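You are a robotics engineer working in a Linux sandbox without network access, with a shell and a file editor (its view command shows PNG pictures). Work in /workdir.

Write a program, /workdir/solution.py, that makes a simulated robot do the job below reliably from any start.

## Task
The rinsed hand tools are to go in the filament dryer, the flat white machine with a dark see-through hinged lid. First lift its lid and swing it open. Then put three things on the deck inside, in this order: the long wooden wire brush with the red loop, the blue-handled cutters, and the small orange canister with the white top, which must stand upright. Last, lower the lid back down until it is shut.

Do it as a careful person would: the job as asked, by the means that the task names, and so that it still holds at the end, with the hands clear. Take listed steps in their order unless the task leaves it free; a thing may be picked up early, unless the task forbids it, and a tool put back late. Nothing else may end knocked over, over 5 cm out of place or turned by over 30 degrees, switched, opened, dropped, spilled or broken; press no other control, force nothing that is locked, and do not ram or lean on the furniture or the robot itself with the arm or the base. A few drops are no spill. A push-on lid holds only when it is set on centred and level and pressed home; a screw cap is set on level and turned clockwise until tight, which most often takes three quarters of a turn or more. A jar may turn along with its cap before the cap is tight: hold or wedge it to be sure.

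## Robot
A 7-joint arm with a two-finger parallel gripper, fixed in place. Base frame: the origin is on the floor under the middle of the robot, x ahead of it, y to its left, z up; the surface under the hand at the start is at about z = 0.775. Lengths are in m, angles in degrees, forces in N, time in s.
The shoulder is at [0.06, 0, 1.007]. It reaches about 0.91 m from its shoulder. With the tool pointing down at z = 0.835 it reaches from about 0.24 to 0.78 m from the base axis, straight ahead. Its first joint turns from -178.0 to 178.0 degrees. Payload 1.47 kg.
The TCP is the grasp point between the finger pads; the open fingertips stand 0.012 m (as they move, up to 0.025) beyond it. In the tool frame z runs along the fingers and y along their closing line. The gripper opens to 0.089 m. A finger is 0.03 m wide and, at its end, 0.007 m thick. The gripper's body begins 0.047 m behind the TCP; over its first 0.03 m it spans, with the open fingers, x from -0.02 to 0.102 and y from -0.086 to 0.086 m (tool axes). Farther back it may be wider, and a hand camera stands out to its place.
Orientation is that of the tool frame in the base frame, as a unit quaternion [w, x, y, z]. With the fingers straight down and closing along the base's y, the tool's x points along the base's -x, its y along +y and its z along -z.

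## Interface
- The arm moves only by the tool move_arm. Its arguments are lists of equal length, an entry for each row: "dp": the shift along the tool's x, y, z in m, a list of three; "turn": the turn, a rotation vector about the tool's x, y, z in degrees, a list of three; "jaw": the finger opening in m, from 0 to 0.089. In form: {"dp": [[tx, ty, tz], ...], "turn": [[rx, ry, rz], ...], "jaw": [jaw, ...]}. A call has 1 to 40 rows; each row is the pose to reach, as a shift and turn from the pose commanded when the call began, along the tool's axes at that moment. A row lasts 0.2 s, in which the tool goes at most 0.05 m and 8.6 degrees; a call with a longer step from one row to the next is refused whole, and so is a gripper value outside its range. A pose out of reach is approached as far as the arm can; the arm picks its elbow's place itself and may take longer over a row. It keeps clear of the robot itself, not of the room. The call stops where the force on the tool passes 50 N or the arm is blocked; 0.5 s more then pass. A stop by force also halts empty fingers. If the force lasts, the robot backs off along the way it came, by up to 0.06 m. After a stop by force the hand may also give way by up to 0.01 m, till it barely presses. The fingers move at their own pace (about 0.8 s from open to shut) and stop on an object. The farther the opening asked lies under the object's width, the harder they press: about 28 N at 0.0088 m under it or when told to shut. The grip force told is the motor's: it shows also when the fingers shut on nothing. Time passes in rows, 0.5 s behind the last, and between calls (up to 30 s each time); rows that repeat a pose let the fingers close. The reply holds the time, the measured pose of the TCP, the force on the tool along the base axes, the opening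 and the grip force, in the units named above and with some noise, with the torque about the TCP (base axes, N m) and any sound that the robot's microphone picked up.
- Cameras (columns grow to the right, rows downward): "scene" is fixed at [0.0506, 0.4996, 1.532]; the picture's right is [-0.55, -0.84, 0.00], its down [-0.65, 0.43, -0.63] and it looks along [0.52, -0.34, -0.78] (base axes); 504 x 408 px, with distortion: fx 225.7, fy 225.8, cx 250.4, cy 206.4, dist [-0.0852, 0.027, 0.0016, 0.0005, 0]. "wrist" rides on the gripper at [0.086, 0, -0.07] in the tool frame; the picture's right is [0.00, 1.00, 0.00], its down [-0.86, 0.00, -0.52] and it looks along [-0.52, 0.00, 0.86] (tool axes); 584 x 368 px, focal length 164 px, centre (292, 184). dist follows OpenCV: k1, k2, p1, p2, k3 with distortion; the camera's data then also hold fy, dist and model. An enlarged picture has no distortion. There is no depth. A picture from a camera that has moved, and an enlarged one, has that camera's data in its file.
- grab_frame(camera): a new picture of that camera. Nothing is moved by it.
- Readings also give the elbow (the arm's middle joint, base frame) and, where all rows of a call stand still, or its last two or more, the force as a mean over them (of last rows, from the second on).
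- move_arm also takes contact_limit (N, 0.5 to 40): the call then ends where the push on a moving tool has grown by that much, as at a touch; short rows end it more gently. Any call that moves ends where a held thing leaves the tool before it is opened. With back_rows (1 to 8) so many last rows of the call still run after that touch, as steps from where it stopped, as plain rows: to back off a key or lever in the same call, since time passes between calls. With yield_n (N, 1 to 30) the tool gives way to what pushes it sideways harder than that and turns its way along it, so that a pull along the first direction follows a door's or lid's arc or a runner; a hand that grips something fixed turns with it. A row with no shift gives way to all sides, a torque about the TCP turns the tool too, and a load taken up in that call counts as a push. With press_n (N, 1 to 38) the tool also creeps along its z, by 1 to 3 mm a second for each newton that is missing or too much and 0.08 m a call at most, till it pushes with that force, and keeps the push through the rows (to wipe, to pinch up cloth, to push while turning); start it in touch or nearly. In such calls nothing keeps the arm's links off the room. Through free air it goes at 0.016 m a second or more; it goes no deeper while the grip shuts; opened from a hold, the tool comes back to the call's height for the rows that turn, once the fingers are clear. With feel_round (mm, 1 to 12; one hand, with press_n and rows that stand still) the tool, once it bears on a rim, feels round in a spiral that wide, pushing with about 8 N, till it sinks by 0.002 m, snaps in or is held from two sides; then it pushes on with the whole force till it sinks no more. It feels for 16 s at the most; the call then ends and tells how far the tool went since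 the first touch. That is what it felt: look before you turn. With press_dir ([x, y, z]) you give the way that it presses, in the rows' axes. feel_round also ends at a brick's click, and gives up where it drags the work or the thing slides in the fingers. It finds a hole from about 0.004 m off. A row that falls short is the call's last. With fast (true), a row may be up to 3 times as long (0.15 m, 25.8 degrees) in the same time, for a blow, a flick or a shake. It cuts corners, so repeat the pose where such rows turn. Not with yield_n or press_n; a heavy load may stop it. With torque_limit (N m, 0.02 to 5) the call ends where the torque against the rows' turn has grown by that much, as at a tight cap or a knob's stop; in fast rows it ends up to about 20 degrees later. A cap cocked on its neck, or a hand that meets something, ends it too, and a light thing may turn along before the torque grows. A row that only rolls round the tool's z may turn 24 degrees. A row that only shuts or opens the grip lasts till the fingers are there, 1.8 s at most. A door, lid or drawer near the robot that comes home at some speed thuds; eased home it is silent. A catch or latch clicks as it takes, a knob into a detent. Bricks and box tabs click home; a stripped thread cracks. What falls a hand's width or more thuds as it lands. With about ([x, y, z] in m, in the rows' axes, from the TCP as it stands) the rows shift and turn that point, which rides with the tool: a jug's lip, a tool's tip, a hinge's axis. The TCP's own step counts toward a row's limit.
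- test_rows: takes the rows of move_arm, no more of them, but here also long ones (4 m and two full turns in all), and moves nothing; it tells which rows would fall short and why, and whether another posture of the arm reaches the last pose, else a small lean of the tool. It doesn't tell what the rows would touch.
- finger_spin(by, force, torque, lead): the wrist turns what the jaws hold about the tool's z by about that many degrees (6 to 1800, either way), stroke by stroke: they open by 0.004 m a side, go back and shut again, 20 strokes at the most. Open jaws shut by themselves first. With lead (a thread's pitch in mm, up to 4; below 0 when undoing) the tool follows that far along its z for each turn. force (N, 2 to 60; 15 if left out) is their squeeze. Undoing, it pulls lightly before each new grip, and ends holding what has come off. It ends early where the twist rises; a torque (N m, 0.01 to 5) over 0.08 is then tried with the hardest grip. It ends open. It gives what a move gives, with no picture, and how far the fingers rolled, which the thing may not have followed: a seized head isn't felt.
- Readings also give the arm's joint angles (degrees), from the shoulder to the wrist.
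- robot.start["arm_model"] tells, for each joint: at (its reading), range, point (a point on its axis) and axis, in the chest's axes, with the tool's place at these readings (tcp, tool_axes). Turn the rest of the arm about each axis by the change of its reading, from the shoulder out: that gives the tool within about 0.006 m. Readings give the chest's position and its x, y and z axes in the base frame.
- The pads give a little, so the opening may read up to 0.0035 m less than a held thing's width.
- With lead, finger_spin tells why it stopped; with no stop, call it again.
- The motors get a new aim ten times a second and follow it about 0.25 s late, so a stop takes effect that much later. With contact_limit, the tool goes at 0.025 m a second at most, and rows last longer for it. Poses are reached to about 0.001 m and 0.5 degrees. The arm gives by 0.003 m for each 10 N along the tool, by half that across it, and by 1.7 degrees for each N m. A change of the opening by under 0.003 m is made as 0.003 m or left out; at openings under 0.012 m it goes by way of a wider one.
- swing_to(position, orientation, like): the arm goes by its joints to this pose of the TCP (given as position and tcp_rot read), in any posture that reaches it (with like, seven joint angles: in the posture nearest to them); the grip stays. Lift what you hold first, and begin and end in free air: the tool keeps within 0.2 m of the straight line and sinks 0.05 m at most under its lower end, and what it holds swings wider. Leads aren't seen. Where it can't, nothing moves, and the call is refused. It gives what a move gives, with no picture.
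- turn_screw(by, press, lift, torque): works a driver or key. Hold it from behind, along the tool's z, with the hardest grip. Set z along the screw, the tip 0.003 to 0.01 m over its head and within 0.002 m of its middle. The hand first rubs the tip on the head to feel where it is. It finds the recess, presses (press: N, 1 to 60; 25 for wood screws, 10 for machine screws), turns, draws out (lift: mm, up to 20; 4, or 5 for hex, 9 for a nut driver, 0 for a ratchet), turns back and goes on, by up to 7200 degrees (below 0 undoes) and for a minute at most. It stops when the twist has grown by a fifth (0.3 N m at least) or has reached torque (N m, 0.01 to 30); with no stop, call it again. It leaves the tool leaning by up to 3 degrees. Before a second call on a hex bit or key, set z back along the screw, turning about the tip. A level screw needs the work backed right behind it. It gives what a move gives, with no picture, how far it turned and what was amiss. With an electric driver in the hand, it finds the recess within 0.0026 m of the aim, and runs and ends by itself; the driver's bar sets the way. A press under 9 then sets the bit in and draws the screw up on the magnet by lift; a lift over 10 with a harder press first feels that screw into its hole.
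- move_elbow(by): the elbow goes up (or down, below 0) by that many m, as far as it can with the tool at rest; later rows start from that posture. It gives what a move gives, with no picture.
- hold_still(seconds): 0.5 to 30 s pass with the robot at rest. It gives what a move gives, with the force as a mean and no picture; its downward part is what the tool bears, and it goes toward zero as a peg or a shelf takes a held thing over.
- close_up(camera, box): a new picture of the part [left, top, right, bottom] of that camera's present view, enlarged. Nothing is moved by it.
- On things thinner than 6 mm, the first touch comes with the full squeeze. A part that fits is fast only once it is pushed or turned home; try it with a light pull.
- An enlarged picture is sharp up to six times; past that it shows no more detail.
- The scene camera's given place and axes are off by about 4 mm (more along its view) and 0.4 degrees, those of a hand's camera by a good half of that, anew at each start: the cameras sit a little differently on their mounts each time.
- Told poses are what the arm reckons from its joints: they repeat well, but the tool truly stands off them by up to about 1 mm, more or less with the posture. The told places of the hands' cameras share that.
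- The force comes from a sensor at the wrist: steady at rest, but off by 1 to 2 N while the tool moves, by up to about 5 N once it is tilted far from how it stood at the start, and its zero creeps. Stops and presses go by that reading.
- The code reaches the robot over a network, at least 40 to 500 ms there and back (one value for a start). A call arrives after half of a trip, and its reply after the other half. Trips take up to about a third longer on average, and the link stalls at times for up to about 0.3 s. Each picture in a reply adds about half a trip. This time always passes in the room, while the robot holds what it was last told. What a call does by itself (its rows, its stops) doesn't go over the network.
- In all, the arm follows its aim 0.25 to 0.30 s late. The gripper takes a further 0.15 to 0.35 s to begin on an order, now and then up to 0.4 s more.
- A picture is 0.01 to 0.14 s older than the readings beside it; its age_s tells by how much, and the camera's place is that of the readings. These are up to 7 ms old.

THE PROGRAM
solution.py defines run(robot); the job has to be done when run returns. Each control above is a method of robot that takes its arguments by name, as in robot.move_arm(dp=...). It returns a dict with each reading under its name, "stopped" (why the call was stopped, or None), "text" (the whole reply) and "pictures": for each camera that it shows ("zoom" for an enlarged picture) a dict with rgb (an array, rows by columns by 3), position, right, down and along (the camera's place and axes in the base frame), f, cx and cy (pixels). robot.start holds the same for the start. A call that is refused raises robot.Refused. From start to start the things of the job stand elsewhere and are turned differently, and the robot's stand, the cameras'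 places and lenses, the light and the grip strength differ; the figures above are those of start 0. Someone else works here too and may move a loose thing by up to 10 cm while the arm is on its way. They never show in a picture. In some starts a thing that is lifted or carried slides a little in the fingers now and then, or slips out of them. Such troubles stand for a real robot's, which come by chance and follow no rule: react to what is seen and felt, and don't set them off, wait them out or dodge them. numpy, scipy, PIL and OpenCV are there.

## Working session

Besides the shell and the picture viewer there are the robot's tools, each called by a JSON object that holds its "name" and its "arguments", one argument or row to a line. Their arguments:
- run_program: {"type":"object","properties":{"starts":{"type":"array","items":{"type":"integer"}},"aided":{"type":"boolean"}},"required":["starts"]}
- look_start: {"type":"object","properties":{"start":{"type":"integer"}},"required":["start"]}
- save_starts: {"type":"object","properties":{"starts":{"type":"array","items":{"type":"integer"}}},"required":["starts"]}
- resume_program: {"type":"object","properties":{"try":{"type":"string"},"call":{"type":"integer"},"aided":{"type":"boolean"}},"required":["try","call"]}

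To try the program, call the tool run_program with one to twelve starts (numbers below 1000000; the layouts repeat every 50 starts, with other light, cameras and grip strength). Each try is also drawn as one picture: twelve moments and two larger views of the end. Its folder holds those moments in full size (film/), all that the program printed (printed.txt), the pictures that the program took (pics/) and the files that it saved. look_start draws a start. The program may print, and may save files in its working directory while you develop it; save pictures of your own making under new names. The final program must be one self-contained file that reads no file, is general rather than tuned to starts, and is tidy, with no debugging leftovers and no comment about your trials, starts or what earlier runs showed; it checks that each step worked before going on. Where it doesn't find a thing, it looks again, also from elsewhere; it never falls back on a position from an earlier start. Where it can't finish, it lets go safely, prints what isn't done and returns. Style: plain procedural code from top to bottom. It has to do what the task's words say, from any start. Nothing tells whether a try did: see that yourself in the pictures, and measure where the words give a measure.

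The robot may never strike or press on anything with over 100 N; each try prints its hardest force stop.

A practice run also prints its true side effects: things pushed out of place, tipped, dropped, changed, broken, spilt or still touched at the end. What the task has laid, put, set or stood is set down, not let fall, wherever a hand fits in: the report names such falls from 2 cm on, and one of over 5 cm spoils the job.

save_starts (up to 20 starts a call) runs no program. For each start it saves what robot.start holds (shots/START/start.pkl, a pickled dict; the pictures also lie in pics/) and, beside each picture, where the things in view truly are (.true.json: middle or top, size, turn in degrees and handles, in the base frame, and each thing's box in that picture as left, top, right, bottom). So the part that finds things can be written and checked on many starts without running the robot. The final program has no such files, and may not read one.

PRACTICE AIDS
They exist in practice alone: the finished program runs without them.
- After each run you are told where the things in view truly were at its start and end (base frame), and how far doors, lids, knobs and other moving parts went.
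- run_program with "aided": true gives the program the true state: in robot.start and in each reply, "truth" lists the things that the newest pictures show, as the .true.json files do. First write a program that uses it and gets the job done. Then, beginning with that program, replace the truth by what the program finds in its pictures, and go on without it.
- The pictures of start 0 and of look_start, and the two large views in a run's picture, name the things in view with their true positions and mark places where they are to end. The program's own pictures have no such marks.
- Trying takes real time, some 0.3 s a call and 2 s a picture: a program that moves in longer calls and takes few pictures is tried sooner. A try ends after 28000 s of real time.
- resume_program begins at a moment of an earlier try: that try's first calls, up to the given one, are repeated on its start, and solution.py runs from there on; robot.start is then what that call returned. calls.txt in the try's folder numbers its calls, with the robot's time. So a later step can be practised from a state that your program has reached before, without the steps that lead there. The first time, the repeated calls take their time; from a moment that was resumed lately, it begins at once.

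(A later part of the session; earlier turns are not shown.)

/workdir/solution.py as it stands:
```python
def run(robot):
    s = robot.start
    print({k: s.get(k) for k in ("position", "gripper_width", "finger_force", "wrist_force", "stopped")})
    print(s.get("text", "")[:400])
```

{"name": "resume_program", "arguments": {
  "try": "038_start46",
  "call": 65
}}

```text
start 46: the program ran to its end; ended at 160 s after 0 calls; force stops 0; side effects: none; picture: runs/040_start46/film.png
truly, at the start (base frame, m): filament dryer lid middle [0.42, -0.24, 0.888], turned to -0.0 degrees (shut 0.0, open 100.0); brass brush middle [0.623, 0.244, 0.788], turned 0.0 degrees; flush cutters middle [0.763, -0.007, 0.78], turned 8.0 degrees; spent desiccant canister middle [0.566, -0.048, 0.801], turned -157.0 degrees; filament dryer plug middle [0.24, -0.14, 0.83], turned -6.0 degrees; filament dryer middle [0.435, -0.24, 0.808], turned 90.0 degrees; isopropyl bottle cap middle [0.293, 0.162, 0.928], turned 91.0 degrees
truly, at the end (base frame, m): filament dryer lid middle [0.23, -0.24, 0.971], turned to 89.3 degrees (shut 0.0, open 100.0); brass brush middle [0.577, 0.128, 0.786], turned -15.0 degrees; filament dryer deck top [0.416, -0.24, 0.829], turned 90.0 degrees; flush cutters middle [0.763, -0.007, 0.78], turned 8.0 degrees; spent desiccant canister middle [0.566, -0.048, 0.801], turned -157.0 degrees; flush cutters handle middle [0.714, -0.031, 0.78], turned to -0.0 degrees (shut 0.0, open 19.0); yellow filament spool middle [0.729, 0.324, 0.808], turned -39.0 degrees; red filament spool middle [0.523, 0.326, 0.808], turned -12.0 degrees; isopropyl bottle middle [0.293, 0.162, 0.854], turned 91.0 degrees; grey filament spool middle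 [0.322, 0.314, 0.808], turned -10.0 degrees; isopropyl bottle cap middle [0.293, 0.162, 0.928], turned 91.0 degrees; green filament spool middle [0.737, 0.525, 0.808], turned -11.0 degrees; orange filament spool middle [0.533, 0.527, 0.808], turned -71.0 degrees; filament dryer middle [0.435, -0.24, 0.81], turned 90.0 degrees
truly, parts that move: filament dryer lid turns from 0 (shut) to 100 (open) degrees: -0 at the start, -0 to 89.3 on the way, 89.3 at the end; filament dryer heat dial turns from 0 (shut) to 120 (open) degrees: 0 at the start, 0 to 0 on the way, 0 at the end; winder take up turntable turns from 0 (shut) to 360 (open) degrees: -0 at the start, -0 to -0 on the way, -0 at the end; spool winder crank turns from 0 (shut) to 360 (open) degrees: -0 at the start, -0 to -0 on the way, -0 at the end; flush cutters handle turns from 0 (shut) to 19 (open) degrees: -0 at the start, -0 to -0 on the way, -0 at the end; winder supply turntable turns from 0 (shut) to 360 (open) degrees: 0 at the start, 0 to 0 on the way, 0 at the end
{'position': [0.6316, 0.1385, 0.8032], 'gripper_width': 0.0, 'finger_force': 16.8, 'wrist_force': [-0.2, -0.4, -0.7], 'stopped': None}
clock: 159.4
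position: [0.6316, 0.1385, 0.8032]
tcp_rot: [-0.107, 0.78, 0.601, 0.139]
wrist_force: [-0.2, -0.4, -0.7]
mean force: [-0.18, -0.28, -0.64]
ft_torque: [0.08, -0.04, 0.0]
gripper_width: 0.0
finger_force: 16.8
joint angles: [6.2, 30.2, 3.1, 107.2, 28.3, 37.7, -88.2]
elbow: [0.2509, 0.024, 1.2339]
joints allow a turn about the tool's z of: [280.0, -140.0]
chest position: [-0.0001, 0.0, 1.
```

{"name": "resume_program", "arguments": {
  "try": "038_start48",
  "call": 57
}}

```text
start 48: the program ran to its end; ended at 124 s after 0 calls; force stops 0; side effects: brass brush is still touched; picture: runs/041_start48/film.png
truly, at the start (base frame, m): filament dryer lid middle [0.537, 0.268, 0.888], turned to -0.0 degrees (shut 0.0, open 100.0); brass brush middle [0.339, 0.755, 0.788], turned 45.0 degrees; flush cutters middle [0.246, 0.363, 0.78], turned -13.0 degrees; spent desiccant canister middle [0.475, 0.741, 0.801], turned 113.0 degrees; filament dryer plug middle [0.339, 0.212, 0.83], turned 39.0 degrees
truly, at the end (base frame, m): filament dryer lid middle [0.402, 0.134, 0.971], turned to 89.6 degrees (shut 0.0, open 100.0); brass brush middle [0.414, 0.629, 0.786], turned 46.0 degrees; flush cutters middle [0.246, 0.363, 0.78], turned -13.0 degrees; spent desiccant canister middle [0.475, 0.741, 0.801], turned 113.0 degrees; red filament spool middle [0.21, 0.742, 0.808], turned 33.0 degrees; yellow filament spool middle [0.357, 0.885, 0.808], turned 6.0 degrees; isopropyl bottle middle [0.163, 0.463, 0.854], turned 136.0 degrees; grey filament spool middle [0.077, 0.591, 0.808], turned 35.0 degrees; isopropyl bottle cap middle [0.163, 0.463, 0.928], turned 136.0 degrees; flush cutters handle middle [0.193, 0.357, 0.78], turned to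 -0.0 degrees (shut 0.0, open 19.0); orange filament spool middle [0.075, 0.891, 0.808], turned -26.0 degrees; green filament spool middle [0.221, 1.034, 0.808], turned 34.0 degrees; filament dryer middle [0.548, 0.28, 0.81], turned 135.0 degrees
truly, parts that move: filament dryer lid turns from 0 (shut) to 100 (open) degrees: -0 at the start, -0 to 89.6 on the way, 89.6 at the end; winder take up turntable turns from 0 (shut) to 360 (open) degrees: -0 at the start, -0 to -0 on the way, -0 at the end; spool winder crank turns from 0 (shut) to 360 (open) degrees: -0 at the start, -0 to -0 on the way, -0 at the end; flush cutters handle turns from 0 (shut) to 19 (open) degrees: -0 at the start, -0 to -0 on the way, -0 at the end
{'position': [0.4016, 0.6752, 0.8197], 'gripper_width': 0.0456, 'finger_force': 0.4, 'wrist_force': [0.1, -0.3, 0.4], 'stopped': "stopped in row 6: the force on the tool changed by as much as was asked; the commanded pose now lies on the row's line, as far along as the tool got"}
clock: 124.0
position: [0.4016, 0.6752, 0.8197]
tcp_rot: [-0.128, 0.359, 0.913, 0.145]
wrist_force: [0.1, -0.3, 0.4]
ft_torque: [0.05, 0.07, 0.0]
gripper_width: 0.0456
finger_force: 0.4
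joint angles: [73.9, 64.3, -32.6, 52.8, 53.9, 61.5, -99.8]
elbow: [0.1662, 0.2641, 1.0941]
joints allow a turn about the tool's z of: [270.0, -80.0]
chest position: [0.0003, 0.0001, 1.0071]
chest axes: [[1.0, 0.0,
```

```bash
cd /workdir && cp final_038.py solution.py && cmp solution.py runs/038_start40/solution.py && echo "solution.py is the version that ran 40-49" && python3 -m py_compile solution.py && grep -n "open(\|import \|truth\|np.load\|imwrite\|print(" solution.py; sed -n 1,30p solution.py
```

```text
solution.py is the version that ran 40-49
11:from copy import copy
12:from itertools import product, takewhile
13:from types import SimpleNamespace
15:import cv2
16:import numpy as np
17:from scipy.spatial import KDTree
18:from scipy.spatial.transform import Rotation
1589:    print(f"Not done ({reason}):", ", ".join(left) or "the end could not be checked")
1600:                print("Done: the three things are in the dryer and its lid is shut.")
"""Open the filament dryer, lay the brush, the cutters and the canister on its deck, shut it.

The wrist camera finds everything by fitting colour patterns of the known shapes to its pictures.
Each reach is chosen among many grips and elbow postures by its clearance in a model of the arm and
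the room. The lid is swung by its handle along the hinge's arc. The things are set down by touch and
then looked at, and one that has slipped or been moved is sought and taken again.

Lengths are in m and angles in degrees. A pose is a point p and a matrix R whose columns are axes.
A ball is a row x, y, z, radius. The record "job" (see begin) holds all that is known so far.
"""
from copy import copy
from itertools import product, takewhile
from types import SimpleNamespace

import cv2
import numpy as np
from scipy.spatial import KDTree
from scipy.spatial.transform import Rotation

X, Y, UP = np.eye(3)
BENCH = 0.775                           # height of the bench top
JAW_OPEN = 0.089
STRETCHED = 27.0                        # elbow angle at which the arm is as good as straight
SWIVELS = (-80, -60, -40, -20, 0, 25)   # third-joint angles that are tried for each pose
CAMERA = np.array([0.086, 0, -0.07])    # wrist camera in the tool frame
PINCH = np.array([-0.01, 0, 0.021])     # the pads' corner, by which a steeply leaning hand holds
POLE = (-0.1, 0.165)                    # the scene camera's pole on the robot's stand

# The dryer's own frame lies on the hinge: x towards the handle, y along the hinge, z up.
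HINGE_HEIGHT = 0.052
```

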